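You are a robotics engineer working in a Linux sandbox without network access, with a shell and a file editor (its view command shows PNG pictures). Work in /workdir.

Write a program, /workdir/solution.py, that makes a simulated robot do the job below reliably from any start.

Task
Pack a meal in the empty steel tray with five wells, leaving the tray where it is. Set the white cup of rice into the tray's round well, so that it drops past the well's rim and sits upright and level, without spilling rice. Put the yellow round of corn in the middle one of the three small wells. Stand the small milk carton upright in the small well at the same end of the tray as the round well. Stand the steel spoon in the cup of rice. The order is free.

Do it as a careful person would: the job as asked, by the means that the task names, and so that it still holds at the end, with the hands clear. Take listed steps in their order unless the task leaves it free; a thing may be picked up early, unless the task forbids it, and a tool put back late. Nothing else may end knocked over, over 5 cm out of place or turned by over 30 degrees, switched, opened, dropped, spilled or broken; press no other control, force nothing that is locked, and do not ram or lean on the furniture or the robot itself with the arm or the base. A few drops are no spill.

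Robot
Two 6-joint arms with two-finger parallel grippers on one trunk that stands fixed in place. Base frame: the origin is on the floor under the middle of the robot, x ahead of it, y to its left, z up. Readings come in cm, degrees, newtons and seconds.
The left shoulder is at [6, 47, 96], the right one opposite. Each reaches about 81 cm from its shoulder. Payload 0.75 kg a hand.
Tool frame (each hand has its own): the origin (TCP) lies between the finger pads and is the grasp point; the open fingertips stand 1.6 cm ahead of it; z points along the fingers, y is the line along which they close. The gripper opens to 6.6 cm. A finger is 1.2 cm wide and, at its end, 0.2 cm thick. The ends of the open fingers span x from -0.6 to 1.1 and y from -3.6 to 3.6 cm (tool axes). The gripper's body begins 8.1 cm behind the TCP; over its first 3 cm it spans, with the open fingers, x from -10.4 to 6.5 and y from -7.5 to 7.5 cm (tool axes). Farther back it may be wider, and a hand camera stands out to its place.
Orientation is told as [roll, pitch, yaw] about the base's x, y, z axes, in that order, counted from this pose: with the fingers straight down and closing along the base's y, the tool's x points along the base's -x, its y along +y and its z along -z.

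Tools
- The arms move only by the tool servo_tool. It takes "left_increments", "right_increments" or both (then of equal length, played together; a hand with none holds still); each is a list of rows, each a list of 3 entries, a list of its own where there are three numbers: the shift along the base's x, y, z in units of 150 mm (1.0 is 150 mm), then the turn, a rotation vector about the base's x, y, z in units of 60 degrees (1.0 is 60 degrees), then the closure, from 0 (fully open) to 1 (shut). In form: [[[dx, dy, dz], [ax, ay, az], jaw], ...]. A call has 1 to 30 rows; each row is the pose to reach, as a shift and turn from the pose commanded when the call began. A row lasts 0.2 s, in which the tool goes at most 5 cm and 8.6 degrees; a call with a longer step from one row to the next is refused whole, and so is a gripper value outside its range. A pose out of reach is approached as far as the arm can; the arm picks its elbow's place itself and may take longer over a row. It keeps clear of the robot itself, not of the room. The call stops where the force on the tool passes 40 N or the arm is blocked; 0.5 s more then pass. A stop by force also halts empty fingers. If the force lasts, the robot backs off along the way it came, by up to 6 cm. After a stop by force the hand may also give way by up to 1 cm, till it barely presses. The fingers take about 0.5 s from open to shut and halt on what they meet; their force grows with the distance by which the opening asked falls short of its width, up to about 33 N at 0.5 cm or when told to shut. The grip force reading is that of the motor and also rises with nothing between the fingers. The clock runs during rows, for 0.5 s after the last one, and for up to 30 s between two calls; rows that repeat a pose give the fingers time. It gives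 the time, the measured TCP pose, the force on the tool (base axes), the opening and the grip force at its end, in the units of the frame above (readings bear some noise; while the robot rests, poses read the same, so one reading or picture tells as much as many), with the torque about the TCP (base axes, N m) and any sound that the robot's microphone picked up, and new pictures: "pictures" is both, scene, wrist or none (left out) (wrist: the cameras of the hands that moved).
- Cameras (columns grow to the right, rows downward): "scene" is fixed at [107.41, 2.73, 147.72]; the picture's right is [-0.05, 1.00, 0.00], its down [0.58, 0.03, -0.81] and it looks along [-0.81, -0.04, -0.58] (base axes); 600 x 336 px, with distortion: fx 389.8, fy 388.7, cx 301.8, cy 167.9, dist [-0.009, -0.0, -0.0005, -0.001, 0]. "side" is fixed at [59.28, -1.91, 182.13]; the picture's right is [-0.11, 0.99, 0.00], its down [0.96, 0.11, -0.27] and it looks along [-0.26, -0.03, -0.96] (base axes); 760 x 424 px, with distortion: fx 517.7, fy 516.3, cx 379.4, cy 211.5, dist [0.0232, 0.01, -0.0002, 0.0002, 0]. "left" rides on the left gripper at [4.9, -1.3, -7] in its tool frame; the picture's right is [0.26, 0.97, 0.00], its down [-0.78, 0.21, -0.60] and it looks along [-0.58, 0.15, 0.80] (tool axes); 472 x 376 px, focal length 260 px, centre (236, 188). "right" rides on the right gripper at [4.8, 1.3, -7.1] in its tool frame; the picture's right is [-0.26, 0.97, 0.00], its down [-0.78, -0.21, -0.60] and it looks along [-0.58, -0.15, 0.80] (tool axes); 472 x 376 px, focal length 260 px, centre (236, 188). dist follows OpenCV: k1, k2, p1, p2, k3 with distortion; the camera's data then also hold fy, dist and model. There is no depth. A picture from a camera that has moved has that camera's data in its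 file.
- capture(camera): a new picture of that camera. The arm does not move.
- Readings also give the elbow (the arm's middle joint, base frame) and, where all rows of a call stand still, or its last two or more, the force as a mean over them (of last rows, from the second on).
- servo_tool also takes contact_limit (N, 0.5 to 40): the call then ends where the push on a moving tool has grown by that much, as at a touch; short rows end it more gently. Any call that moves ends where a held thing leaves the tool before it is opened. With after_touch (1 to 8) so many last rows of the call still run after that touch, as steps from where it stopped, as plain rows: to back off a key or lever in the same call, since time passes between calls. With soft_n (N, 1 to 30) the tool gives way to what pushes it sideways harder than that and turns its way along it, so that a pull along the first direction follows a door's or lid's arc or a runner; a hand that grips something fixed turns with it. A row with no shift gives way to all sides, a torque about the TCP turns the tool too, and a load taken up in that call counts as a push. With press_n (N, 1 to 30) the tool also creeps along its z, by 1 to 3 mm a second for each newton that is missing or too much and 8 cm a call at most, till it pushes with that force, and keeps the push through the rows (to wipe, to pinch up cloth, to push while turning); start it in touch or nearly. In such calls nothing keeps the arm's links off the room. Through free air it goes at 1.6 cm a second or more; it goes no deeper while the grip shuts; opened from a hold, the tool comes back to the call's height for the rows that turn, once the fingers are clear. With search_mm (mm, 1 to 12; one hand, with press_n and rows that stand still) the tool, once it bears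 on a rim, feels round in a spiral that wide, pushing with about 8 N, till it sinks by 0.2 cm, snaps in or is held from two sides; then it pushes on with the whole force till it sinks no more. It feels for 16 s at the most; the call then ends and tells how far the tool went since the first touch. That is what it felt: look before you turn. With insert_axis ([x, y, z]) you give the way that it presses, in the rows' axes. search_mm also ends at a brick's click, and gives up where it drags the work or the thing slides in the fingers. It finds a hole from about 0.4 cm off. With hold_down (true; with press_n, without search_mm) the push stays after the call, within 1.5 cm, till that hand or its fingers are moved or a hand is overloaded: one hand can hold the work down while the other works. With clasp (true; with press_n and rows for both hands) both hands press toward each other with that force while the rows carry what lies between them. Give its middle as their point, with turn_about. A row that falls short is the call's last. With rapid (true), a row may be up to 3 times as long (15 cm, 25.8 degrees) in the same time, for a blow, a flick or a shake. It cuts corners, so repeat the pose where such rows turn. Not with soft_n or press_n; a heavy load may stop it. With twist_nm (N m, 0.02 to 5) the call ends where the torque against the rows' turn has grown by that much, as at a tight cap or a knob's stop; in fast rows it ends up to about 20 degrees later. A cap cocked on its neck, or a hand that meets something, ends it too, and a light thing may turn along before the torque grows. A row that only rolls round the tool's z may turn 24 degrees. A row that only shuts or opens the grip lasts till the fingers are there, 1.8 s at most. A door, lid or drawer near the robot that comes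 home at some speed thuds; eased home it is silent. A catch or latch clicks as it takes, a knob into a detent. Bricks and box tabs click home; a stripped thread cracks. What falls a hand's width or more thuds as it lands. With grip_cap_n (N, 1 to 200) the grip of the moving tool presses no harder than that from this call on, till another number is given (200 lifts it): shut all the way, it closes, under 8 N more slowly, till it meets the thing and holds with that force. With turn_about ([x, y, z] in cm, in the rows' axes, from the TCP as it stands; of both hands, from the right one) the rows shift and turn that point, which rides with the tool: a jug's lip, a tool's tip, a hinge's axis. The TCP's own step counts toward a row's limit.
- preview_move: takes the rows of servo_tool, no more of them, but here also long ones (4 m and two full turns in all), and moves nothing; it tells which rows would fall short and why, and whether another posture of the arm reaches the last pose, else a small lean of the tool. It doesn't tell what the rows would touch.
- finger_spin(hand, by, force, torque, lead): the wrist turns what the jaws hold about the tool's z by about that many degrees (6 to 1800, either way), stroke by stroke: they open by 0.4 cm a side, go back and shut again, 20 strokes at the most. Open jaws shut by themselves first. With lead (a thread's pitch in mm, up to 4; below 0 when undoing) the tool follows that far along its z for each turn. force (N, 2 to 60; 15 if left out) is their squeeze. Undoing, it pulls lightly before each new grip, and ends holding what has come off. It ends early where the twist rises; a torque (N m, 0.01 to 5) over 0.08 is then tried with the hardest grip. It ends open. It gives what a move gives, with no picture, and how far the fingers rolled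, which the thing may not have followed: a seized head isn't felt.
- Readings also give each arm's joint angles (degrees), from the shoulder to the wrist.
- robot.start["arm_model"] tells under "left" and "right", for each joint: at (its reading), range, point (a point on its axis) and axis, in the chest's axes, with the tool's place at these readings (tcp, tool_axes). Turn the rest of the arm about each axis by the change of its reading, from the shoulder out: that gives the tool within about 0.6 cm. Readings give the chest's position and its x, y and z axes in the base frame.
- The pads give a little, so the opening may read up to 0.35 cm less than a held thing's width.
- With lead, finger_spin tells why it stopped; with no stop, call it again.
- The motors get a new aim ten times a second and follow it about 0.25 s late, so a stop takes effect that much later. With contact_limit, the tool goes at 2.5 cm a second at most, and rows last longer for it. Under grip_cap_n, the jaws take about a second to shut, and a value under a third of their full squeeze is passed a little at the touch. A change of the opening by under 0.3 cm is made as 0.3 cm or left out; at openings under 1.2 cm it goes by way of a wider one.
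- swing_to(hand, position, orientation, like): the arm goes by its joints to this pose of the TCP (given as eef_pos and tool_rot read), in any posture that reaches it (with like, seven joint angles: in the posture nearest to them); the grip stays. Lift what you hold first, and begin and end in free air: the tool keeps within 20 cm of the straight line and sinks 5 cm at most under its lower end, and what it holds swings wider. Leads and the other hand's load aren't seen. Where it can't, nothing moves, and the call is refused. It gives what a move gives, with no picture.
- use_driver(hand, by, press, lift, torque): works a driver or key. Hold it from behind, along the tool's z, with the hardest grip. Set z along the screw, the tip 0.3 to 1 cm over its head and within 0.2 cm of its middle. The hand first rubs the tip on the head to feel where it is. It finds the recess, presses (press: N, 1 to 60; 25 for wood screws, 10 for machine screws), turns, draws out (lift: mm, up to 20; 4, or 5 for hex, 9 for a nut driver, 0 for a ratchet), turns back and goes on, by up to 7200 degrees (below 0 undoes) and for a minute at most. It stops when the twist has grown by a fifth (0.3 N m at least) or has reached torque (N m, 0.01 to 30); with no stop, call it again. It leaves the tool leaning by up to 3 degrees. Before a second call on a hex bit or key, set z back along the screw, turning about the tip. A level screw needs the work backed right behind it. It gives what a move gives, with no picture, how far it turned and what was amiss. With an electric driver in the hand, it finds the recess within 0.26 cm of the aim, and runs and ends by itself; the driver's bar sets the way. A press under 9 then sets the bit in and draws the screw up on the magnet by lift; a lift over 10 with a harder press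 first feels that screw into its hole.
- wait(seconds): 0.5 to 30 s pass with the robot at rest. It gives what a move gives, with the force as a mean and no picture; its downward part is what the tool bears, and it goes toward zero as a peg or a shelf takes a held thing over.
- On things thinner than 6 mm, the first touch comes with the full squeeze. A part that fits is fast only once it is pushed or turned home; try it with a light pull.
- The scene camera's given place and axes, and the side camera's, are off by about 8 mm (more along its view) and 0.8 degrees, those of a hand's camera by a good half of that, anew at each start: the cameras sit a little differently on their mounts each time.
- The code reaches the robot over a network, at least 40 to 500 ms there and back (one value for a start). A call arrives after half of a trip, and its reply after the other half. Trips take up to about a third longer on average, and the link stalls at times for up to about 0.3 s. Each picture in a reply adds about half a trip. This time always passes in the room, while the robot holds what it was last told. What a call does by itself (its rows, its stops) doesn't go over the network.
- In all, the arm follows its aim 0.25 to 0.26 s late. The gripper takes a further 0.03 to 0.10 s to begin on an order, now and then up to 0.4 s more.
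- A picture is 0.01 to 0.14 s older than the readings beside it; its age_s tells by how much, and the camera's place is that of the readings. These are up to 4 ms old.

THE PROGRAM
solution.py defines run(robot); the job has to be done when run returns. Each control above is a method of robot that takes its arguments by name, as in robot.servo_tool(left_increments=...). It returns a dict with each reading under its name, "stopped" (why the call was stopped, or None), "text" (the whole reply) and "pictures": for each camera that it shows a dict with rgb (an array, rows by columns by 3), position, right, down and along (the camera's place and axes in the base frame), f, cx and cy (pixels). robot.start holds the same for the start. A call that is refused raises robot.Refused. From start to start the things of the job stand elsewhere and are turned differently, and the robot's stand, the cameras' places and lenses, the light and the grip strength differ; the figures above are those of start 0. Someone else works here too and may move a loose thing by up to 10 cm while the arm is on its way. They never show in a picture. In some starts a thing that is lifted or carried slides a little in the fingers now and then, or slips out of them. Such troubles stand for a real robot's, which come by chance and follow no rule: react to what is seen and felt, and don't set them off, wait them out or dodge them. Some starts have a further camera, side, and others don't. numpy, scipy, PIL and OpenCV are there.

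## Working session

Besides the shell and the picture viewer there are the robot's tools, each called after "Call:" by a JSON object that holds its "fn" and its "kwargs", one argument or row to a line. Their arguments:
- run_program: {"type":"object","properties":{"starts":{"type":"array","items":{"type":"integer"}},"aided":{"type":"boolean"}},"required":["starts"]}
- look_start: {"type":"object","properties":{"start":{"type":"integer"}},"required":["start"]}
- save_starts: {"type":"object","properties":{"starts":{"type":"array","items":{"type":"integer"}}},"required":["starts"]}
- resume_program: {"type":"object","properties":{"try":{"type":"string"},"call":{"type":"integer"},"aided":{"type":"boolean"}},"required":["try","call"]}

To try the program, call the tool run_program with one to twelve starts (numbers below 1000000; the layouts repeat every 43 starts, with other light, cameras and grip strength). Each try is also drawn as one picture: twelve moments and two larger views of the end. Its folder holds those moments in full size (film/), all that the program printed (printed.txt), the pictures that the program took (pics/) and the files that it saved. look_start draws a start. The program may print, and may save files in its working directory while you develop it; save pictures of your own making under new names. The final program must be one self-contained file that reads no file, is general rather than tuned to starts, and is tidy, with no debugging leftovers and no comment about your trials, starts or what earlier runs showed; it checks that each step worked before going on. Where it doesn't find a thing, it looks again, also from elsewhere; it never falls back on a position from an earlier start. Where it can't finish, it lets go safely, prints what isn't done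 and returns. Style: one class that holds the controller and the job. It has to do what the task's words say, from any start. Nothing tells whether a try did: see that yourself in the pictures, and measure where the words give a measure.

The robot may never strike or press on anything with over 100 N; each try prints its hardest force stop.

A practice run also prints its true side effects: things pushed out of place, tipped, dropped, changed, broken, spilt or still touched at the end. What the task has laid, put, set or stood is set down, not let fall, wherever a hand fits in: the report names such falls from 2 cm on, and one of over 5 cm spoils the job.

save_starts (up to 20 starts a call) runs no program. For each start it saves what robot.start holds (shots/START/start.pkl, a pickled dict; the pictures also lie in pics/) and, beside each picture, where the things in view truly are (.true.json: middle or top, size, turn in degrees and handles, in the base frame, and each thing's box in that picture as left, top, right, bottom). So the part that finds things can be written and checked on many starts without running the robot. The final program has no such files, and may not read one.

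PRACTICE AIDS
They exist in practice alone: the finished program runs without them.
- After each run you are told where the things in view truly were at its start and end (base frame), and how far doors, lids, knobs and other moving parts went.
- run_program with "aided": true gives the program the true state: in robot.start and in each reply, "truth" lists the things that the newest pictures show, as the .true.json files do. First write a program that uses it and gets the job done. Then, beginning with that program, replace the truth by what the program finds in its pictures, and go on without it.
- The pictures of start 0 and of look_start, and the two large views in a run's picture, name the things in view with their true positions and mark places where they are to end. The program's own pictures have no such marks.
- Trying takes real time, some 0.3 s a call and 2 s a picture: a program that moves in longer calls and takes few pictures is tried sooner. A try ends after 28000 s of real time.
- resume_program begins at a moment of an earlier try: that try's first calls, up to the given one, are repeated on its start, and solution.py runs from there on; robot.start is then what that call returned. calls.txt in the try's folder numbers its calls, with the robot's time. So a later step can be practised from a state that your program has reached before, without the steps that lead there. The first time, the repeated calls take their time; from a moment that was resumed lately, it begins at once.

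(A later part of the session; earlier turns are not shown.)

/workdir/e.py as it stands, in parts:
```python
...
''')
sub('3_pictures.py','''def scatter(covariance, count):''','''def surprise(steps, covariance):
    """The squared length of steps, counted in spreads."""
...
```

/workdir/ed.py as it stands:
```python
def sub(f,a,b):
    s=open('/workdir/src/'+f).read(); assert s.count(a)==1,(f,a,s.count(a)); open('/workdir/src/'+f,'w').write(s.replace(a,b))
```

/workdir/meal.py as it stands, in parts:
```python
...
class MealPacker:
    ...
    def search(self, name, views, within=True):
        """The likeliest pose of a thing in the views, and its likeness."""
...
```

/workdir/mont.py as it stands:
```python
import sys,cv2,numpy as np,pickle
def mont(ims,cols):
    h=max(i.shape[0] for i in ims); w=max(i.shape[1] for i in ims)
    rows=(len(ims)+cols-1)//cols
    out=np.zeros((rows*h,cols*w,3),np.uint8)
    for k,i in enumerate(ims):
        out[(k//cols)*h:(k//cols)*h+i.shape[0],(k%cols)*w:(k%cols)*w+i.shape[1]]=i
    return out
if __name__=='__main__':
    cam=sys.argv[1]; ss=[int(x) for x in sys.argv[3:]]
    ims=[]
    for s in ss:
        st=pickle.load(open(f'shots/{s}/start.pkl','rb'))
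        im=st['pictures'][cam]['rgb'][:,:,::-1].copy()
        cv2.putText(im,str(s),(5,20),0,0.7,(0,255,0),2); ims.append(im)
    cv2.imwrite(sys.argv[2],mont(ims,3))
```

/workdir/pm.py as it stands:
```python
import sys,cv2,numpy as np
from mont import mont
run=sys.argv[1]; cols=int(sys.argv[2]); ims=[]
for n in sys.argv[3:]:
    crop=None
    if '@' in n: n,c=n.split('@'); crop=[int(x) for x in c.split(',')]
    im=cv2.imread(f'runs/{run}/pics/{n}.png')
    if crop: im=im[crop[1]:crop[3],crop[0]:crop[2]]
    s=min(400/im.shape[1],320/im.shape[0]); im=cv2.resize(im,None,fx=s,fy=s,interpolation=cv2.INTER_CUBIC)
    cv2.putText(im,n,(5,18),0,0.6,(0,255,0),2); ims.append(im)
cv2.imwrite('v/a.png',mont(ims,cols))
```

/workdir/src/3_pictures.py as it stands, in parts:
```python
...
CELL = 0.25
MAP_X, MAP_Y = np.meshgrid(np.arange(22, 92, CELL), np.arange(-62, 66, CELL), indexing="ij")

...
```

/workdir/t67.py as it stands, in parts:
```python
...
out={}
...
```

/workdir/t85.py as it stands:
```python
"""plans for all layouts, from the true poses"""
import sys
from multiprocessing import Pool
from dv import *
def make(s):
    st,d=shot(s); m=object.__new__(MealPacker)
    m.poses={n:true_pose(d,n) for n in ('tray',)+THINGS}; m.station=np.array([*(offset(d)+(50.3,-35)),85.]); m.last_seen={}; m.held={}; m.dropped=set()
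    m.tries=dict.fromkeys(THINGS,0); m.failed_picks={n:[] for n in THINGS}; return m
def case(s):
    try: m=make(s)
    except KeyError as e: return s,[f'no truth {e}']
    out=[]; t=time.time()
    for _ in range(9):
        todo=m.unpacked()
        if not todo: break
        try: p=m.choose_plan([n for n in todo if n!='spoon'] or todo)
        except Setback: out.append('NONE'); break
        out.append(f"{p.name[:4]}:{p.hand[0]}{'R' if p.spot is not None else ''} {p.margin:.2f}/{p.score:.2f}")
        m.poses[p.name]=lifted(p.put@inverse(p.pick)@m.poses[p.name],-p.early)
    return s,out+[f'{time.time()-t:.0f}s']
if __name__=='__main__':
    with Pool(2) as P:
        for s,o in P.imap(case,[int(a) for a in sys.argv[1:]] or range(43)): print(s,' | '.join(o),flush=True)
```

```bash
cd /workdir && python - <<'EOF'
from ed import sub
sub('3_pictures.py','np.arange(-62, 66, CELL)','np.arange(-62, 70, CELL)')
EOF
sh build.sh && python final.py && cp final_solution.py solution.py && rm -rf src_049 && cp -r src src_049 && python t85.py 0 && md5sum solution.py
```

```text
1672 lines; longer than 120: []
0 corn:l 0.98/0.37 | cup:r 1.00/1.02 | cart:l 1.00/1.09 | spoo:l 1.00/1.03 | 8s
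936c36652172a8d226f479cc33a24c1f  solution.py
```

Call:
{"fn": "run_program", "kwargs": {
  "starts": [300,1001,2002,3003,4004,5005,6006,7007,8008,9009,10010,11011]
}}

```text
start 300: the program ran to its end; ended at 350 s after 164 calls; force stops 0; side effects: none; picture: runs/049_start300/film.png
truly, at the start (base frame, cm): rice measuring cup middle [48.5, 5.2, 88.5], turned 30.0 degrees; left meal tray round well top [62.5, 32.0, 85.3], turned 100.0 degrees; corn round middle [49.2, 53.0, 86.8], turned 82.0 degrees; left meal tray middle small well top [55.7, 20.7, 85.3], turned 100.0 degrees; small plain milk carton middle [45.0, 43.4, 89.7], turned 100.0 degrees; left meal tray corner well top [64.9, 22.3, 85.3], turned 100.0 degrees; tasting spoon middle [32.7, 28.0, 85.2], turned -104.0 degrees; cup sealer switch middle [48.7, -29.5, 89.0], turned to 0.0 degrees (shut 0.0, open 90.0); counter cloth middle [39.4, 61.8, 85.1], its own corners [[49.5, 55.9, 85.1], [49.4, 56.1, 85.3], [29.4, 56.4, 85.2], [29.5, 56.1, 85.1]], 52% lying open; steel meal tray middle [54.8, 26.0, 87.3], turned 100.0 degrees
truly, at the end (base frame, cm): rice measuring cup middle [62.0, 32.0, 88.9], turned 40.0 degrees; left meal tray round well top [62.3, 32.0, 85.3], turned 100.0 degrees; corn round middle [55.4, 20.7, 87.1], turned 83.0 degrees; left meal tray middle small well top [55.5, 20.7, 85.3], turned 100.0 degrees; small plain milk carton middle [64.9, 21.9, 90.1], turned 99.0 degrees; left meal tray corner well top [64.7, 22.3, 85.3], turned 100.0 degrees; tasting spoon middle [65.0, 35.3, 93.0], turned -134.0 degrees; cup sealer switch middle [48.7, -29.5, 89.0], turned to 0.0 degrees (shut 0.0, open 90.0); steel meal tray middle [54.6, 26.0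, 87.3], turned 100.0 degrees; counter cloth middle [39.4, 61.8, 85.1], its own corners [[49.5, 55.9, 85.1], [49.4, 56.1, 85.3], [29.4, 56.4, 85.2], [29.5, 56.1, 85.1]], 52% lying open; cup sealer lever middle [65.2, -15.0, 110.3], turned to -0.0 degrees (shut 0.0, open 63.0)
truly, parts that move: cup sealer switch turns from 0 (shut) to 90 (open) degrees: 0 at the start, 0 to 0 on the way, 0 at the end; cup sealer lever turns from 0 (shut) to 63 (open) degrees: -0 at the start, -0 to -0 on the way, -0 at the end; sealing film roll turns from 0 (shut) to 360 (open) degrees: 0 at the start, 0 to 0 on the way, 0 at the end; label printer start button slides from 0 (shut) to 5 (open) mm: -0 at the start, -0 to -0 on the way, -0 at the end
The meal is packed.

start 1001: the program ran to its end; ended at 334 s after 172 calls; force stops 0; side effects: none; picture: runs/049_start1001/film.png
truly, at the start (base frame, cm): rice measuring cup middle [47.5, -17.3, 88.5], turned -91.0 degrees; left meal tray round well top [47.6, 0.4, 85.3], turned -90.0 degrees; corn round middle [54.2, 22.5, 86.8], turned -52.0 degrees; left meal tray middle small well top [56.2, 10.4, 85.3], turned -90.0 degrees; small plain milk carton middle [43.3, 19.6, 89.7], turned 5.0 degrees; left meal tray corner well top [46.9, 10.4, 85.3], turned -90.0 degrees; tasting spoon middle [38.2, -0.4, 85.2], turned 90.0 degrees; counter cloth middle [44.4, 36.8, 85.1], its own corners [[54.5, 30.9, 85.1], [54.4, 31.1, 85.3], [34.4, 31.4, 85.2], [34.5, 31.1, 85.1]], 52% lying open; steel meal tray middle [56.2, 5.0, 87.3], turned -90.0 degrees
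truly, at the end (base frame, cm): rice measuring cup middle [48.0, 0.6, 88.9], turned -90.0 degrees; left meal tray round well top [48.0, 0.6, 85.3], turned -90.0 degrees; corn round middle [56.6, 10.9, 87.1], turned -47.0 degrees; left meal tray middle small well top [56.6, 10.6, 85.3], turned -90.0 degrees; small plain milk carton middle [47.9, 10.7, 90.1], turned 0.0 degrees; left meal tray corner well top [47.3, 10.6, 85.3], turned -90.0 degrees; tasting spoon middle [44.0, 1.5, 93.3], turned -11.0 degrees; counter cloth middle [44.4, 36.8, 85.1], its own corners [[54.5, 30.9, 85.1], [54.4, 31.1, 85.3], [34.4, 31.4, 85.2], [34.5, 31.1, 85.1]], 52% lying open; cup sealer switch middle [53.7, -54.5, 89.0], turned to 0.0 degrees (shut 0.0, open 90.0); cup sealer lever middle [70.2, -40.0, 110.3], turned to -0.0 degrees (shut 0.0, open 63.0); label printer start button middle [63.3, 45.0, 93.2], slid to -0.0 (shut 0.0, open 0.5)
truly, parts that move: cup sealer switch turns from 0 (shut) to 90 (open) degrees: 0 at the start, 0 to 0 on the way, 0 at the end; cup sealer lever turns from 0 (shut) to 63 (open) degrees: -0 at the start, -0 to -0 on the way, -0 at the end; label printer start button slides from 0 (shut) to 5 (open) mm: -0 at the start, -0 to -0 on the way, -0 at the end; packing counter third column first drawer slides from 0 (shut) to 432 (open) mm: 0 at the start, 0 to 0 on the way, 0 at the end
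The meal is packed.

start 2002: the program ran to its end; ended at 396 s after 200 calls; force stops 0; side effects: none; picture: runs/049_start2002/film.png
truly, at the start (base frame, cm): rice measuring cup middle [40.4, -28.4, 88.5], turned 174.0 degrees; left meal tray round well top [63.7, -12.7, 85.3], turned -8.0 degrees; corn round middle [50.5, 21.4, 86.8], turned -65.0 degrees; left meal tray middle small well top [55.1, -2.7, 85.3], turned -8.0 degrees; small plain milk carton middle [39.7, 15.5, 89.7], turned -59.0 degrees; left meal tray corner well top [53.7, -11.9, 85.3], turned -8.0 degrees; tasting spoon middle [39.5, -11.2, 85.2], turned 75.0 degrees; counter cloth middle [39.4, 31.8, 85.1], its own corners [[49.5, 25.9, 85.1], [49.4, 26.1, 85.3], [29.4, 26.4, 85.2], [29.5, 26.1, 85.1]], 52% lying open; cup sealer lever middle [65.2, -45.0, 110.3], turned to -0.0 degrees (shut 0.0, open 63.0); steel meal tray middle [60.4, -3.5, 87.3], turned -8.0 degrees; cup sealer switch middle [48.7, -59.5, 89.0], turned to 0.0 degrees (shut 0.0, open 90.0)
truly, at the end (base frame, cm): rice measuring cup middle [63.9, -12.7, 88.9], turned -151.0 degrees; left meal tray round well top [63.8, -12.5, 85.3], turned -8.0 degrees; corn round middle [55.0, -2.5, 87.1], turned -96.0 degrees; left meal tray middle small well top [55.0, -2.7, 85.3], turned -8.0 degrees; small plain milk carton middle [53.9, -11.6, 90.1], turned -97.0 degrees; left meal tray corner well top [53.8, -11.9, 85.3], turned -8.0 degrees; tasting spoon middle [67.5, -10.7, 92.2], turned -147.0 degrees; counter cloth middle [39.4, 31.8, 85.1], its own corners [[49.5, 25.9, 85.1], [49.4, 26.1, 85.3], [29.4, 26.4, 85.2], [29.5, 26.1, 85.1]], 52% lying open; label printer start button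 middle [58.3, 40.0, 93.2], slid to -0.0 (shut 0.0, open 0.5); cup sealer lever middle [65.2, -45.0, 110.3], turned to -0.0 degrees (shut 0.0, open 63.0)
truly, parts that move: cup sealer lever turns from 0 (shut) to 63 (open) degrees: -0 at the start, -0 to -0 on the way, -0 at the end; cup sealer switch turns from 0 (shut) to 90 (open) degrees: 0 at the start, 0 to 0 on the way, 0 at the end; label printer start button slides from 0 (shut) to 5 (open) mm: -0 at the start, -0 to -0 on the way, -0 at the end; packing counter third column first drawer slides from 0 (shut) to 432 (open) mm: 0 at the start, 0 to 0 on the way, 0 at the end; sealing film roll turns from 0 (shut) to 360 (open) degrees: 0 at the start, 0 to 0 on the way, 0 at the end
The meal is packed.

start 3003: the program ran to its end; ended at 340 s after 167 calls; force stops 0; side effects: none; picture: runs/049_start3003/film.png
truly, at the start (base frame, cm): rice measuring cup middle [46.0, -27.9, 88.5], turned 175.0 degrees; left meal tray round well top [40.2, 0.4, 85.3], turned -90.0 degrees; corn round middle [45.0, 24.6, 86.8], turned 85.0 degrees; left meal tray middle small well top [48.8, 10.4, 85.3], turned -90.0 degrees; small plain milk carton middle [35.4, 22.2, 89.7], turned 1.0 degrees; left meal tray corner well top [39.5, 10.4, 85.3], turned -90.0 degrees; tasting spoon middle [39.4, -9.8, 85.2], turned -1.0 degrees; steel meal tray middle [48.8, 5.0, 87.3], turned -90.0 degrees; counter cloth middle [39.4, 36.8, 85.1], its own corners [[49.5, 30.9, 85.1], [49.4, 31.1, 85.3], [29.4, 31.4, 85.2], [29.5, 31.1, 85.1]], 52% lying open
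truly, at the end (base frame, cm): rice measuring cup middle [40.6, 0.6, 88.9], turned 175.0 degrees; left meal tray round well top [40.3, 0.6, 85.3], turned -90.0 degrees; corn round middle [48.4, 11.0, 87.1], turned 81.0 degrees; left meal tray middle small well top [48.9, 10.6, 85.3], turned -90.0 degrees; small plain milk carton middle [39.5, 10.7, 90.1], turned 1.0 degrees; left meal tray corner well top [39.6, 10.6, 85.3], turned -90.0 degrees; tasting spoon middle [39.1, 4.7, 92.6], turned -75.0 degrees; counter cloth middle [39.4, 36.8, 85.1], its own corners [[49.5, 30.9, 85.1], [49.4, 31.1, 85.3], [29.4, 31.4, 85.2], [29.5, 31.1, 85.1]], 52% lying open; cup sealer switch middle [48.7, -54.5, 89.0], turned to 0.0 degrees (shut 0.0, open 90.0); cup sealer lever middle [65.2, -40.0, 110.3], turned to -0.0 degrees (shut 0.0, open 63.0); label printer start button middle [58.3, 45.0, 93.2], slid to -0.0 (shut 0.0, open 0.5); steel meal tray middle [48.9, 5.2, 87.3], turned -90.0 degrees
truly, parts that move: cup sealer lever turns from 0 (shut) to 63 (open) degrees: -0 at the start, -0 to -0 on the way, -0 at the end; cup sealer switch turns from 0 (shut) to 90 (open) degrees: 0 at the start, 0 to 0 on the way, 0 at the end; label printer start button slides from 0 (shut) to 5 (open) mm: -0 at the start, -0 to -0 on the way, -0 at the end; packing counter third column first drawer slides from 0 (shut) to 432 (open) mm: 0 at the start, 0 to 0 on the way, 0 at the end; sealing film roll turns from 0 (shut) to 360 (open) degrees: 0 at the start, 0 to 0 on the way, 0 at the end
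The meal is packed.

start 4004: the program ran to its end; ended at 855 s after 369 calls; force stops 0; side effects: portion milk tipped; spilled 89 ml or g; something was spilt; picture: runs/049_start4004/film.png
truly, at the start (base frame, cm): rice measuring cup middle [49.9, -42.5, 88.5], turned 178.0 degrees; left meal tray round well top [51.4, -16.3, 85.3], turned -90.0 degrees; corn round middle [50.2, 11.4, 86.8], turned 69.0 degrees; left meal tray middle small well top [60.0, -6.3, 85.3], turned -90.0 degrees; small plain milk carton middle [43.3, 8.6, 89.7], turned -12.0 degrees; left meal tray corner well top [50.7, -6.3, 85.3], turned -90.0 degrees; tasting spoon middle [38.3, -10.9, 85.2], turned -57.0 degrees; counter cloth middle [44.4, 31.8, 85.1], its own corners [[54.5, 25.9, 85.1], [54.4, 26.1, 85.3], [34.4, 26.4, 85.2], [34.5, 26.1, 85.1]], 52% lying open; label printer start button middle [63.3, 40.0, 93.2], slid to -0.0 (shut 0.0, open 0.5); steel meal tray middle [60.0, -11.7, 87.3], turned -90.0 degrees; cup sealer lever middle [70.2, -45.0, 110.3], turned to -0.0 degrees (shut 0.0, open 63.0); cup sealer switch middle [53.7, -59.5, 89.0], turned to 0.0 degrees (shut 0.0, open 90.0)
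truly, at the end (base frame, cm): rice measuring cup middle [56.7, -13.3, 93.0], turned -179.0 degrees; left meal tray round well top [52.3, -15.9, 85.3], turned -93.0 degrees; corn round middle [61.5, -6.1, 87.1], turned 74.0 degrees; left meal tray middle small well top [61.4, -6.4, 85.3], turned -93.0 degrees; small plain milk carton middle [50.6, -4.4, 89.6], turned 11.0 degrees; left meal tray corner well top [52.1, -5.9, 85.3], turned -93.0 degrees; tasting spoon middle [38.3, -10.9, 85.2], turned -57.0 degrees; counter cloth middle [44.4, 31.8, 85.1], its own corners [[54.5, 25.9, 85.1], [54.4, 26.1, 85.3], [34.4, 26.4, 85.2], [34.5, 26.1, 85.1]], 52% lying open; label printer start button middle [63.3, 40.0, 93.2], slid to -0.0 (shut 0.0, open 0.5)
truly, parts that move: label printer start button slides from 0 (shut) to 5 (open) mm: -0 at the start, -0 to -0 on the way, -0 at the end; cup sealer lever turns from 0 (shut) to 63 (open) degrees: -0 at the start, -0 to -0 on the way, -0 at the end; cup sealer switch turns from 0 (shut) to 90 (open) degrees: 0 at the start, 0 to 0 on the way, 0 at the end; packing counter third column first drawer slides from 0 (shut) to 432 (open) mm: 0 at the start, 0 to 0 on the way, 0 at the end; sealing film roll turns from 0 (shut) to 360 (open) degrees: 0 at the start, 0 to 0 on the way, 0 at the end
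Setback: the cup is not in the right hand.
Setback: there is no safe way to move the carton.
Not done: the cup, the carton, the spoon.

start 5005: the program ran to its end; ended at 367 s after 201 calls; force stops 0; side effects: none; picture: runs/049_start5005/film.png
truly, at the start (base frame, cm): rice measuring cup middle [53.1, -31.2, 88.5], turned -177.0 degrees; left meal tray round well top [62.4, -7.9, 85.3], turned 85.0 degrees; corn round middle [42.2, 17.7, 86.8], turned 20.0 degrees; left meal tray middle small well top [52.9, -17.1, 85.3], turned 85.0 degrees; small plain milk carton middle [34.0, 11.4, 89.7], turned 5.0 degrees; left meal tray corner well top [62.2, -17.9, 85.3], turned 85.0 degrees; tasting spoon middle [33.4, -20.1, 85.2], turned 93.0 degrees; counter cloth middle [39.4, 26.9, 85.1], its own corners [[49.5, 20.9, 85.1], [49.4, 21.1, 85.3], [29.4, 21.4, 85.2], [29.4, 21.1, 85.1]], 52% lying open; steel meal tray middle [53.4, -11.7, 87.3], turned 85.0 degrees; label printer start button middle [58.3, 35.0, 93.2], slid to -0.0 (shut 0.0, open 0.5)
truly, at the end (base frame, cm): rice measuring cup middle [62.3, -7.7, 88.9], turned 174.0 degrees; left meal tray round well top [62.4, -7.9, 85.3], turned 85.0 degrees; corn round middle [52.9, -17.2, 87.1], turned 14.0 degrees; left meal tray middle small well top [52.9, -17.1, 85.3], turned 85.0 degrees; small plain milk carton middle [62.1, -17.8, 90.1], turned -9.0 degrees; left meal tray corner well top [62.2, -17.9, 85.3], turned 85.0 degrees; tasting spoon middle [58.5, -6.8, 93.4], turned -9.0 degrees; counter cloth middle [39.4, 26.9, 85.1], its own corners [[49.5, 20.9, 85.1], [49.4, 21.1, 85.3], [29.4, 21.4, 85.2], [29.4, 21.1, 85.1]], 52% lying open; label printer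 start button middle [58.3, 35.0, 93.2], slid to -0.0 (shut 0.0, open 0.5); steel meal tray middle [53.4, -11.7, 87.3], turned 85.0 degrees; cup sealer lever middle [65.2, -50.0, 110.3], turned to -0.0 degrees (shut 0.0, open 63.0); cup sealer switch middle [48.7, -64.5, 89.0], turned to 0.0 degrees (shut 0.0, open 90.0)
truly, parts that move: label printer start button slides from 0 (shut) to 5 (open) mm: -0 at the start, -0 to -0 on the way, -0 at the end; cup sealer lever turns from 0 (shut) to 63 (open) degrees: -0 at the start, -0 to -0 on the way, -0 at the end; packing counter third column first drawer slides from 0 (shut) to 432 (open) mm: 0 at the start, 0 to 0 on the way, 0 at the end; sealing film roll turns from 0 (shut) to 360 (open) degrees: 0 at the start, 0 to 0 on the way, 0 at the end; cup sealer switch turns from 0 (shut) to 90 (open) degrees: 0 at the start, 0 to 0 on the way, 0 at the end
The meal is packed.

start 6006: the program ran to its end; ended at 400 s after 208 calls; force stops 0; side effects: none; picture: runs/049_start6006/film.png
truly, at the start (base frame, cm): rice measuring cup middle [38.7, -20.1, 88.5], turned -175.0 degrees; left meal tray round well top [52.9, 16.7, 85.3], turned -179.0 degrees; corn round middle [49.7, 29.8, 86.8], turned -82.0 degrees; left meal tray middle small well top [63.0, 8.3, 85.3], turned -179.0 degrees; small plain milk carton middle [39.0, 21.2, 89.7], turned 90.0 degrees; left meal tray corner well top [62.8, 17.6, 85.3], turned -179.0 degrees; tasting spoon middle [32.3, 0.6, 85.2], turned -76.0 degrees; counter cloth middle [39.4, 41.8, 85.1], its own corners [[49.5, 35.9, 85.1], [49.4, 36.1, 85.3], [29.4, 36.4, 85.2], [29.5, 36.1, 85.1]], 52% lying open; steel meal tray middle [57.6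, 8.2, 87.3], turned -179.0 degrees
truly, at the end (base frame, cm): rice measuring cup middle [53.4, 16.7, 88.9], turned 122.0 degrees; left meal tray round well top [53.3, 16.5, 85.3], turned -179.0 degrees; corn round middle [63.3, 7.7, 87.1], turned -57.0 degrees; left meal tray middle small well top [63.4, 8.0, 85.3], turned -179.0 degrees; small plain milk carton middle [63.6, 17.2, 90.1], turned 90.0 degrees; left meal tray corner well top [63.3, 17.3, 85.3], turned -179.0 degrees; tasting spoon middle [49.8, 14.8, 93.4], turned 20.0 degrees; counter cloth middle [39.4, 41.8, 85.1], its own corners [[49.5, 35.9, 85.1], [49.4, 36.1, 85.3], [29.4, 36.4, 85.2], [29.5, 36.1, 85.1]], 52% lying open; cup sealer switch middle [48.7, -49.5, 89.0], turned to 0.0 degrees (shut 0.0, open 90.0); cup sealer lever middle [65.2, -35.0, 110.3], turned to -0.0 degrees (shut 0.0, open 63.0); label printer start button middle [58.3, 50.0, 93.2], slid to -0.0 (shut 0.0, open 0.5)
truly, parts that move: label printer start button slides from 0 (shut) to 5 (open) mm: -0 at the start, -0 to -0 on the way, -0 at the end; cup sealer switch turns from 0 (shut) to 90 (open) degrees: 0 at the start, 0 to 0 on the way, 0 at the end; cup sealer lever turns from 0 (shut) to 63 (open) degrees: -0 at the start, -0 to -0 on the way, -0 at the end; packing counter third column first drawer slides from 0 (shut) to 432 (open) mm: 0 at the start, 0 to 0 on the way, 0 at the end; sealing film roll turns from 0 (shut) to 360 (open) degrees: 0 at the start, 0 to 0 on the way, 0 at the end
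The meal is packed.

start 7007: the program ran to its end; ended at 433 s after 209 calls; force stops 0; side effects: none; picture: runs/049_start7007/film.png
truly, at the start (base frame, cm): rice measuring cup middle [45.3, -34.0, 88.5], turned 91.0 degrees; left meal tray round well top [57.7, -0.1, 85.3], turned 132.0 degrees; corn round middle [47.3, 17.1, 86.8], turned -114.0 degrees; left meal tray middle small well top [57.9, -13.2, 85.3], turned 132.0 degrees; small plain milk carton middle [32.0, 12.1, 89.7], turned -14.0 degrees; left meal tray corner well top [64.8, -7.1, 85.3], turned 132.0 degrees; tasting spoon middle [32.1, -5.4, 85.2], turned 90.0 degrees; steel meal tray middle [54.3, -9.2, 87.3], turned 132.0 degrees; counter cloth middle [39.4, 31.8, 85.1], its own corners [[49.5, 25.9, 85.1], [49.4, 26.1, 85.3], [29.4, 26.4, 85.2], [29.5, 26.1, 85.1]], 52% lying open; cup sealer lever middle [65.2, -45.0, 110.3], turned to -0.0 degrees (shut 0.0, open 63.0)
truly, at the end (base frame, cm): rice measuring cup middle [57.6, 0.0, 88.9], turned 80.0 degrees; left meal tray round well top [57.7, 0.0, 85.3], turned 132.0 degrees; corn round middle [57.9, -13.3, 87.1], turned -157.0 degrees; left meal tray middle small well top [57.9, -13.2, 85.3], turned 132.0 degrees; small plain milk carton middle [65.6, -6.4, 90.1], turned -43.0 degrees; left meal tray corner well top [64.9, -7.1, 85.3], turned 132.0 degrees; tasting spoon middle [53.8, 1.0, 93.1], turned -16.0 degrees; counter cloth middle [39.4, 31.8, 85.1], its own corners [[49.5, 25.9, 85.1], [49.4, 26.1, 85.3], [29.4, 26.4, 85.2], [29.5, 26.1, 85.1]], 52% lying open; label printer start button middle [58.3, 40.0, 93.2], slid to -0.0 (shut 0.0, open 0.5); cup sealer lever middle [65.2,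 -45.0, 110.3], turned to -0.0 degrees (shut 0.0, open 63.0); cup sealer switch middle [48.7, -59.5, 89.0], turned to 0.0 degrees (shut 0.0, open 90.0); steel meal tray middle [54.3, -9.2, 87.3], turned 132.0 degrees
truly, parts that move: cup sealer lever turns from 0 (shut) to 63 (open) degrees: -0 at the start, -0 to -0 on the way, -0 at the end; label printer start button slides from 0 (shut) to 5 (open) mm: -0 at the start, -0 to -0 on the way, -0 at the end; cup sealer switch turns from 0 (shut) to 90 (open) degrees: 0 at the start, 0 to 0 on the way, 0 at the end; packing counter third column first drawer slides from 0 (shut) to 432 (open) mm: 0 at the start, 0 to 0 on the way, 0 at the end; sealing film roll turns from 0 (shut) to 360 (open) degrees: 0 at the start, 0 to 0 on the way, 0 at the end
The meal is packed.

start 8008: the program ran to its end; ended at 393 s after 207 calls; force stops 0; side effects: none; picture: runs/049_start8008/film.png
truly, at the start (base frame, cm): rice measuring cup middle [38.1, -36.9, 88.5], turned 154.0 degrees; left meal tray round well top [69.6, -13.1, 85.3], turned 80.0 degrees; corn round middle [54.7, 13.7, 86.8], turned -76.0 degrees; left meal tray middle small well top [59.4, -21.5, 85.3], turned 80.0 degrees; small plain milk carton middle [36.7, 4.1, 89.7], turned -66.0 degrees; left meal tray corner well top [68.6, -23.1, 85.3], turned 80.0 degrees; tasting spoon middle [35.1, -12.4, 85.2], turned -85.0 degrees; label printer start button middle [58.3, 40.0, 93.2], slid to -0.0 (shut 0.0, open 0.5); counter cloth middle [39.4, 31.9, 85.1], its own corners [[49.5, 25.9, 85.1], [49.4, 26.1, 85.3], [29.4, 26.4, 85.2], [29.4, 26.1, 85.1]], 52% lying open; steel meal tray middle [60.3, -16.2, 87.3], turned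 80.0 degrees; cup sealer lever middle [65.2, -45.0, 110.3], turned to -0.0 degrees (shut 0.0, open 63.0)
truly, at the end (base frame, cm): rice measuring cup middle [68.9, -13.2, 88.9], turned 146.0 degrees; left meal tray round well top [69.4, -13.2, 85.3], turned 80.0 degrees; corn round middle [58.6, -21.4, 87.1], turned -93.0 degrees; left meal tray middle small well top [59.2, -21.6, 85.3], turned 80.0 degrees; small plain milk carton middle [68.6, -22.9, 90.1], turned -94.0 degrees; left meal tray corner well top [68.3, -23.2, 85.3], turned 80.0 degrees; tasting spoon middle [65.1, -12.5, 93.5], turned -11.0 degrees; counter cloth middle [39.4, 31.9, 85.1], its own corners [[49.5, 25.9, 85.1], [49.4, 26.1, 85.3], [29.4, 26.4, 85.2], [29.4, 26.1, 85.1]], 52% lying open; label printer start button middle [58.3, 40.0, 93.2], slid to -0.0 (shut 0.0, open 0.5); cup sealer lever middle [65.2, -45.0, 110.3], turned to -0.0 degrees (shut 0.0, open 63.0); cup sealer switch middle [48.7, -59.5, 89.0], turned to 0.0 degrees (shut 0.0, open 90.0)
truly, parts that move: label printer start button slides from 0 (shut) to 5 (open) mm: -0 at the start, -0 to -0 on the way, -0 at the end; cup sealer lever turns from 0 (shut) to 63 (open) degrees: -0 at the start, -0 to -0 on the way, -0 at the end; cup sealer switch turns from 0 (shut) to 90 (open) degrees: 0 at the start, 0 to 0 on the way, 0 at the end; packing counter third column first drawer slides from 0 (shut) to 432 (open) mm: 0 at the start, 0 to 0 on the way, 0 at the end; sealing film roll turns from 0 (shut) to 360 (open) degrees: 0 at the start, 0 to 0 on the way, 0 at the end; packing counter third column second drawer slides from 0 (shut) to 432 (open) mm: 0 at the start, 0 to 0 on the way, 0 at the end
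The meal is packed.

start 9009: the program ran to its end; ended at 524 s after 276 calls; force stops 0; side effects: none; picture: runs/049_start9009/film.png
truly, at the start (base frame, cm): rice measuring cup middle [45.1, -38.7, 88.5], turned -62.0 degrees; left meal tray round well top [54.4, -5.6, 85.3], turned 179.0 degrees; corn round middle [57.0, 9.4, 86.8], turned 25.0 degrees; left meal tray middle small well top [64.2, -14.4, 85.3], turned 179.0 degrees; small plain milk carton middle [46.4, 5.5, 89.7], turned 110.0 degrees; left meal tray corner well top [64.4, -5.1, 85.3], turned 179.0 degrees; tasting spoon middle [37.4, -8.5, 85.2], turned 112.0 degrees; steel meal tray middle [58.8, -14.3, 87.3], turned 179.0 degrees; counter cloth middle [44.4, 31.8, 85.1], its own corners [[54.5, 25.9, 85.1], [54.4, 26.1, 85.3], [34.4, 26.4, 85.2], [34.5, 26.1, 85.1]], 52% lying open
truly, at the end (base frame, cm): rice measuring cup middle [54.2, -5.6, 88.9], turned -35.0 degrees; left meal tray round well top [54.5, -5.5, 85.3], turned 178.0 degrees; corn round middle [64.6, -14.7, 87.1], turned 70.0 degrees; left meal tray middle small well top [64.3, -14.4, 85.3], turned 178.0 degrees; small plain milk carton middle [65.3, -4.9, 90.1], turned 148.0 degrees; left meal tray corner well top [64.5, -5.1, 85.3], turned 178.0 degrees; tasting spoon middle [58.1, -5.6, 91.8], turned -172.0 degrees; counter cloth middle [44.4, 31.8, 85.1], its own corners [[54.5, 25.9, 85.1], [54.4, 26.1, 85.3], [34.4, 26.4, 85.2], [34.5, 26.1, 85.1]], 52% lying open; label printer start button middle [63.3, 40.0, 93.2], slid to -0.0 (shut 0.0, open 0.5)
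truly, parts that move: label printer start button slides from 0 (shut) to 5 (open) mm: -0 at the start, -0 to -0 on the way, -0 at the end; cup sealer lever turns from 0 (shut) to 63 (open) degrees: -0 at the start, -0 to -0 on the way, -0 at the end; cup sealer switch turns from 0 (shut) to 90 (open) degrees: 0 at the start, 0 to 0 on the way, 0 at the end; packing counter third column first drawer slides from 0 (shut) to 432 (open) mm: 0 at the start, 0 to 0 on the way, 0 at the end; sealing film roll turns from 0 (shut) to 360 (open) degrees: 0 at the start, 0 to 0 on the way, 0 at the end
Setback: the right arm stopped in row 9 (right hand): the held thing left the tool.
Setback: the right arm stopped in row 10 (right hand): the held thing left the tool.
Setback: the right arm stopped in row 10 (right hand): the held thing left the tool.
The meal is packed.

start 10010: the program ran to its end; ended at 382 s after 172 calls; force stops 0; side effects: none; picture: runs/049_start10010/film.png
truly, at the start (base frame, cm): rice measuring cup middle [54.5, -18.3, 88.5], turned -51.0 degrees; left meal tray round well top [51.6, 0.4, 85.3], turned -90.0 degrees; corn round middle [47.6, 27.2, 86.8], turned -94.0 degrees; left meal tray middle small well top [60.2, 10.4, 85.3], turned -90.0 degrees; small plain milk carton middle [38.1, 23.4, 89.7], turned 75.0 degrees; left meal tray corner well top [50.9, 10.4, 85.3], turned -90.0 degrees; tasting spoon middle [40.1, 3.2, 85.2], turned -84.0 degrees; cup sealer switch middle [48.7, -54.5, 89.0], turned to 0.0 degrees (shut 0.0, open 90.0); counter cloth middle [39.4, 36.8, 85.1], its own corners [[49.5, 30.9, 85.1], [49.4, 31.1, 85.3], [29.4, 31.4, 85.2], [29.5, 31.1, 85.1]], 52% lying open; steel meal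 tray middle [60.2, 5.0, 87.3], turned -90.0 degrees; cup sealer lever middle [65.2, -40.0, 110.3], turned to -0.0 degrees (shut 0.0, open 63.0); label printer start button middle [58.3, 45.0, 93.2], slid to -0.0 (shut 0.0, open 0.5)
truly, at the end (base frame, cm): rice measuring cup middle [51.8, 0.6, 88.9], turned -53.0 degrees; left meal tray round well top [51.6, 0.4, 85.3], turned -90.0 degrees; corn round middle [60.2, 10.3, 87.1], turned -65.0 degrees; left meal tray middle small well top [60.2, 10.4, 85.3], turned -90.0 degrees; small plain milk carton middle [51.6, 10.2, 90.1], turned 90.0 degrees; left meal tray corner well top [50.9, 10.4, 85.3], turned -90.0 degrees; tasting spoon middle [47.9, 0.1, 93.1], turned 7.0 degrees; counter cloth middle [39.4, 36.8, 85.1], its own corners [[49.5, 30.9, 85.1], [49.4, 31.1, 85.3], [29.4, 31.4, 85.2], [29.5, 31.1, 85.1]], 52% lying open; label printer start button middle [58.3, 45.0, 93.2], slid to -0.0 (shut 0.0, open 0.5); cup sealer lever middle [65.2, -40.0, 110.3], turned to -0.0 degrees (shut 0.0, open 63.0); cup sealer switch middle [48.7, -54.5, 89.0], turned to 0.0 degrees (shut 0.0, open 90.0)
truly, parts that move: cup sealer switch turns from 0 (shut) to 90 (open) degrees: 0 at the start, 0 to 0 on the way, 0 at the end; cup sealer lever turns from 0 (shut) to 63 (open) degrees: -0 at the start, -0 to -0 on the way, -0 at the end; label printer start button slides from 0 (shut) to 5 (open) mm: -0 at the start, -0 to -0 on the way, -0 at the end; packing counter third column first drawer slides from 0 (shut) to 432 (open) mm: 0 at the start, 0 to 0 on the way, 0 at the end; sealing film roll turns from 0 (shut) to 360 (open) degrees: 0 at the start, 0 to 0 on the way, 0 at the end; packing counter third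 column second drawer slides from 0 (shut) to 432 (open) mm: 0 at the start, 0 to 0 on the way, 0 at the end
The meal is packed.

start 11011: the program ran to its end; ended at 386 s after 197 calls; force stops 0; side effects: none; picture: runs/049_start11011/film.png
truly, at the start (base frame, cm): rice measuring cup middle [43.4, -33.7, 88.5], turned -156.0 degrees; left meal tray round well top [52.7, 10.3, 85.3], turned -174.0 degrees; corn round middle [40.2, 18.7, 86.8], turned 89.0 degrees; left meal tray middle small well top [63.5, 2.7, 85.3], turned -174.0 degrees; small plain milk carton middle [33.9, 15.9, 89.7], turned -164.0 degrees; left meal tray corner well top [62.5, 12.0, 85.3], turned -174.0 degrees; tasting spoon middle [31.9, 2.7, 85.2], turned 78.0 degrees; counter cloth middle [39.4, 31.8, 85.1], its own corners [[49.5, 25.9, 85.1], [49.4, 26.1, 85.3], [29.4, 26.4, 85.2], [29.5, 26.1, 85.1]], 52% lying open; steel meal tray middle [58.1, 2.2, 87.3], turned -174.0 degrees
truly, at the end (base frame, cm): rice measuring cup middle [52.7, 10.6, 88.9], turned -64.0 degrees; left meal tray round well top [52.5, 10.4, 85.3], turned -174.0 degrees; corn round middle [63.6, 2.6, 87.1], turned 147.0 degrees; left meal tray middle small well top [63.4, 2.9, 85.3], turned -174.0 degrees; small plain milk carton middle [63.0, 11.9, 90.1], turned 161.0 degrees; left meal tray corner well top [62.4, 12.1, 85.3], turned -174.0 degrees; tasting spoon middle [49.2, 9.0, 92.8], turned 19.0 degrees; counter cloth middle [39.4, 31.8, 85.1], its own corners [[49.5, 25.9, 85.1], [49.4, 26.1, 85.3], [29.4, 26.4, 85.2], [29.5, 26.1, 85.1]], 52% lying open; label printer start button middle [58.3, 40.0, 93.2], slid to -0.0 (shut 0.0, open 0.5); cup sealer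 lever middle [65.2, -45.0, 110.3], turned to -0.0 degrees (shut 0.0, open 63.0)
truly, parts that move: label printer start button slides from 0 (shut) to 5 (open) mm: -0 at the start, -0 to -0 on the way, -0 at the end; cup sealer lever turns from 0 (shut) to 63 (open) degrees: -0 at the start, -0 to -0 on the way, -0 at the end; packing counter third column first drawer slides from 0 (shut) to 432 (open) mm: 0 at the start, 0 to 0 on the way, 0 at the end; sealing film roll turns from 0 (shut) to 360 (open) degrees: 0 at the start, 0 to 0 on the way, 0 at the end; cup sealer switch turns from 0 (shut) to 90 (open) degrees: 0 at the start, 0 to 0 on the way, 0 at the end
The meal is packed.
```

View /workdir/runs/049_start4004/film.png

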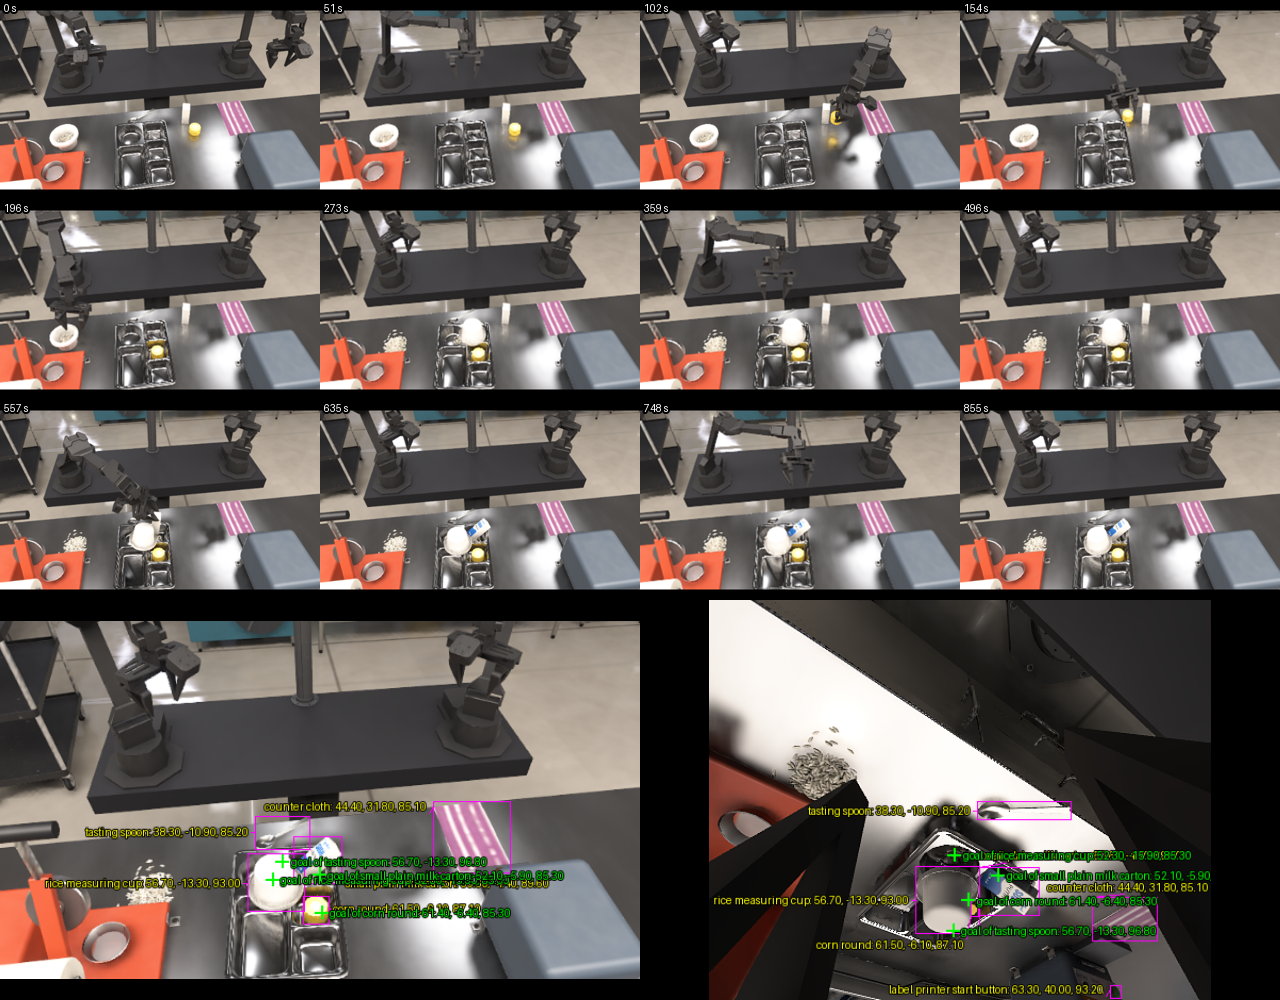

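```bash
cd /workdir && ls runs/049_start4004/pics | grep png | tr '\n' ' ' | cut -c1-1500; echo; sed -n '95,150p' runs/049_start4004/calls.txt | cut -c1-170
```

```text
000_left.png 000_right.png 000_scene.png 000_side.png 006_scene.png 007_side.png 008_left.png 009_right.png 012_left.png 015_left.png 017_left.png 020_left.png 025_right.png 027_right.png 030_right.png 032_right.png 037_left.png 041_left.png 053_scene.png 054_side.png 055_left.png 057_scene.png 058_side.png 059_left.png 077_left.png 078_scene.png 079_side.png 083_right.png 088_right.png 096_scene.png 097_side.png 098_right.png 100_scene.png 101_side.png 102_right.png 117_right.png 118_scene.png 119_side.png 121_right.png 126_right.png 134_scene.png 135_side.png 136_right.png 138_scene.png 139_side.png 140_right.png 155_scene.png 156_side.png 158_right.png 160_right.png 163_right.png 165_right.png 170_scene.png 171_side.png 172_left.png 173_right.png 175_left.png 179_left.png 181_left.png 183_left.png 188_right.png 190_right.png 192_right.png 194_right.png 197_scene.png 198_side.png 200_right.png 202_right.png 204_right.png 207_right.png 211_scene.png 212_side.png 213_left.png 214_right.png 216_left.png 219_left.png 222_left.png 224_left.png 228_right.png 231_right.png 233_right.png 235_right.png 237_scene.png 238_side.png 240_right.png 242_right.png 244_right.png 246_right.png 251_scene.png 252_side.png 253_left.png 254_right.png 256_left.png 259_left.png 261_left.png 263_left.png 268_right.png 270_right.png 272_right.png 274_right.png 279_right.png 283_right.png 290_scene.png 291_side.png 292_right.png 294_scene.png 295_side.png 296_right.png 310_right.png 311_scene.png 312_

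95 183.8 s servo_tool
96 186.2 s servo_tool
97 186.2 s capture
98 186.4 s capture
99 186.7 s capture
100 191.7 s servo_tool
101 191.7 s capture
102 193.5 s servo_tool
103 195.5 s servo_tool
104 196.5 s servo_tool
105 196.6 s capture
106 198.5 s servo_tool
107 200.1 s servo_tool
108 201.7 s servo_tool
109 202.7 s servo_tool
110 204.7 s servo_tool
111 207.6 s servo_tool
112 207.6 s capture
113 207.9 s capture
114 208.1 s capture
115 213.9 s servo_tool
116 214.0 s capture
117 214.3 s capture
118 214.5 s capture
119 218.2 s servo_tool
120 219.2 s servo_tool
121 220.2 s servo_tool
122 221.2 s servo_tool
123 223.2 s servo_tool
124 225.3 s servo_tool
125 226.3 s servo_tool
126 227.7 s servo_tool
127 230.3 s servo_tool
128 232.3 s servo_tool
129 234.3 s servo_tool
130 239.3 s servo_tool
131 239.4 s capture
132 239.6 s capture
133 244.8 s servo_tool
134 244.9 s capture
135 250.0 s servo_tool
136 250.1 s capture
137 256.0 s servo_tool
138 256.1 s capture
139 262.6 s servo_tool
140 262.6 s capture
141 266.2 s servo_tool
142 267.4 s servo_tool
143 273.0 s servo_tool
144 273.1 s capture
145 273.3 s capture
146 273.6 s capture
147 273.8 s capture
148 283.1 s servo_tool
149 283.2 s capture
150 289.2 s servo_tool
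```

```bash
cd /workdir && python pm.py 049_start4004 3 121_right 126_right 136_right 134_scene@60,150,330,336 135_side 140_right 138_scene@150,150,420,336 155_scene@150,150,420,336 156_side@200,80,520,330; cat runs/049_start4004/pics/126_right.json | head -c 700; echo; cat runs/049_start4004/pics/136_right.json | head -c 700; ls runs/049_start4004 runs/049_start4004/film
```

```text
{"position": [51.96, -39.95, 103.18], "right": [-0.5114, -0.8577, -0.0527], "down": [-0.798, 0.4512, 0.3997], "along": [-0.319, 0.2465, -0.9152], "f": 260.4, "cx": 236.0, "cy": 188.0, "age_s": 0.032}
{"position": [53.36, -40.14, 106.21], "right": [-0.52, -0.8541, -0.0089], "down": [-0.775, 0.4674, 0.4253], "along": [-0.3591, 0.2281, -0.905], "f": 260.4, "cx": 236.0, "cy": 188.0, "age_s": 0.042}runs/049_start4004:
calls.txt
film
film.png
pics
printed.txt
solution.py

runs/049_start4004/film:
00_0s.png
01_51s.png
02_102s.png
03_154s.png
04_196s.png
05_273s.png
06_359s.png
07_496s.png
08_557s.png
09_635s.png
10_748s.png
11_855s.png
```

View /workdir/v/a.png

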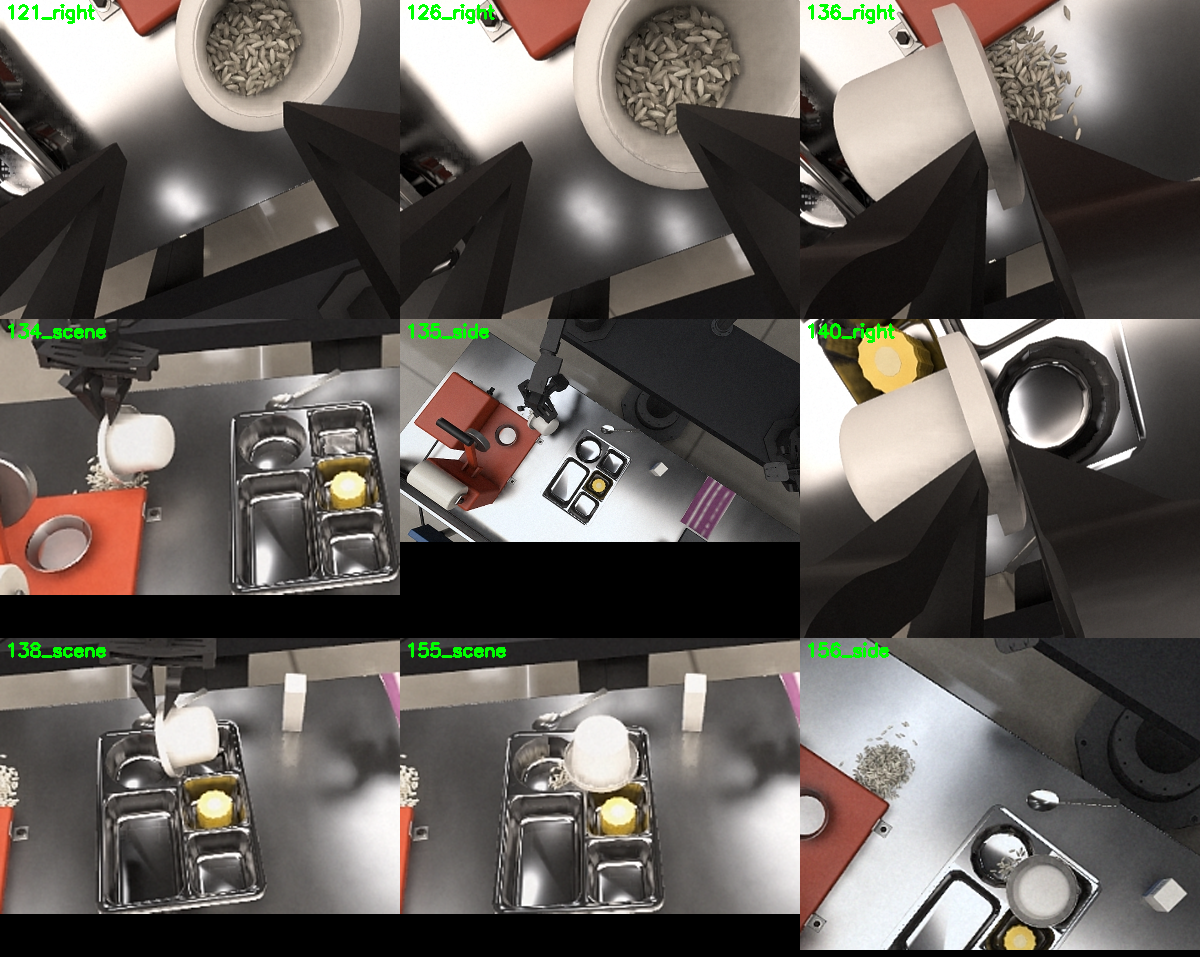

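```bash
cd /workdir && cat harness.py | head -70; python - <<'EOF'
import glob,re,numpy as np
W=[]
for f in sorted(glob.glob('/workdir/runs/0[34]*/out.txt')):
    if re.search('04[457]_',f): continue
    L=open(f).read().split('\n'); plan=None
    for i,l in enumerate(L):
        if ' plan cup' in l and 'put plan' not in l: plan=l
        if ' shut cup' in l:
            m=re.search(r'pick\[([^\]]*)\] t(\d+)',plan); ld=[x for x in L[i+1:i+3] if ' load cup' in x]
            if ld: W.append((float(m[1].split()[2]),int(m[2]),float(l.split()[-2]),float(ld[0].split()[-1]),int(re.search(r'y\S+ t(\d+)',ld[0])[1])))
W=np.array(W)
for t in np.unique(W[:,1]): k=W[:,1]==t; print(t,k.sum(),'z',W[k,0].mean().round(2),'w shut',W[k,2].mean().round(2),'w lifted',W[k,3].mean().round(2),'tilt',np.sort(W[k,4]).astype(int))
EOF
```

```text
"""development: records a run, and replays it"""
import pickle, sys, cv2, numpy as np, traceback, time
def pack(rep):
    d=dict(rep); d['pictures']={n:{**p,'rgb':cv2.imencode('.png',np.asarray(p['rgb']))[1]} for n,p in (rep.get('pictures') or {}).items()}; return d
def unpack(rep):
    d=dict(rep); d['pictures']={n:{**p,'rgb':cv2.imdecode(p['rgb'],1)} for n,p in rep['pictures'].items()}; return d
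class Recorder:
    def __init__(s,robot,drop=()):
        s.r=robot; s.start=dict(robot.start); s.Refused=robot.Refused
        s.start['pictures']={n:p for n,p in s.start['pictures'].items() if n not in drop}
        s.log=[('start',{},pack(s.start))]; s.truth={}; s.note(s.start)
    def note(s,rep):
        for t in rep.get('truth') or []: s.truth[t['name']]=t
    def __getattr__(s,name):
        def call(**kw):
            rep=getattr(s.r,name)(**kw); s.log.append((name,kw,pack(rep))); s.note(rep); return rep
        return call
    def save(s): pickle.dump(s.log,open('log.pkl','wb'))
class End(BaseException): pass
class Replay:
    class Refused(Exception): pass
    def __init__(s,path,drop=()):
        s.log=pickle.load(open(path+'/log.pkl','rb')); s.start=unpack(s.log[0][2]); s.k=0; s.truth={}; s.note(s.start)
        s.start['pictures']={n:p for n,p in s.start['pictures'].items() if n not in drop}
    note=Recorder.note
    def next(s,name,**kw):
        s.k+=1
        if s.k>=len(s.log) or s.log[s.k][0]!=name or kw.get('camera')!=s.log[s.k][1].get('camera'): raise End(s.k)
        rep=unpack(s.log[s.k][2]); s.note(rep); return rep
    def __getattr__(s,name): return lambda **kw: s.next(name,**kw)
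def record(robot,job,drop=()):
    r=Recorder(robot,drop); out=sys.stdout; sys.stdout=open('out.txt','w')
    try: job(r)
    except Exception: traceback.print_exc(file=sys.stdout); print('CRASH',traceback.format_exc()[-300:],file=out)
    finally: r.save(); sys.stdout.close(); sys.stdout=out
0.0 13 z 91.4 w shut 1.59 w lifted 1.44 tilt [ 3  7  8  9 10 11 11 12 12 12 12 13 16]
10.0 1 z 91.85 w shut 1.51 w lifted 1.39 tilt [15]
15.0 10 z 91.34 w shut 1.6 w lifted 1.48 tilt [2 2 2 3 3 4 4 5 7 9]
25.0 22 z 91.35 w shut 1.6 w lifted 1.52 tilt [ 2  2  2  3  4  5  5  6  6  6  6  7  7  7  7  7  8 10 11 12 14 36]
35.0 15 z 91.58 w shut 1.6 w lifted 1.57 tilt [3 3 3 3 3 4 4 4 5 5 5 5 6 7 7]
40.0 6 z 91.87 w shut 1.58 w lifted 1.52 tilt [ 0  1  2  4  6 13]
45.0 2 z 91.04 w shut 1.94 w lifted 1.62 tilt [10 11]
50.0 1 z 91.45 w shut 2.06 w lifted 1.51 tilt [21]
```

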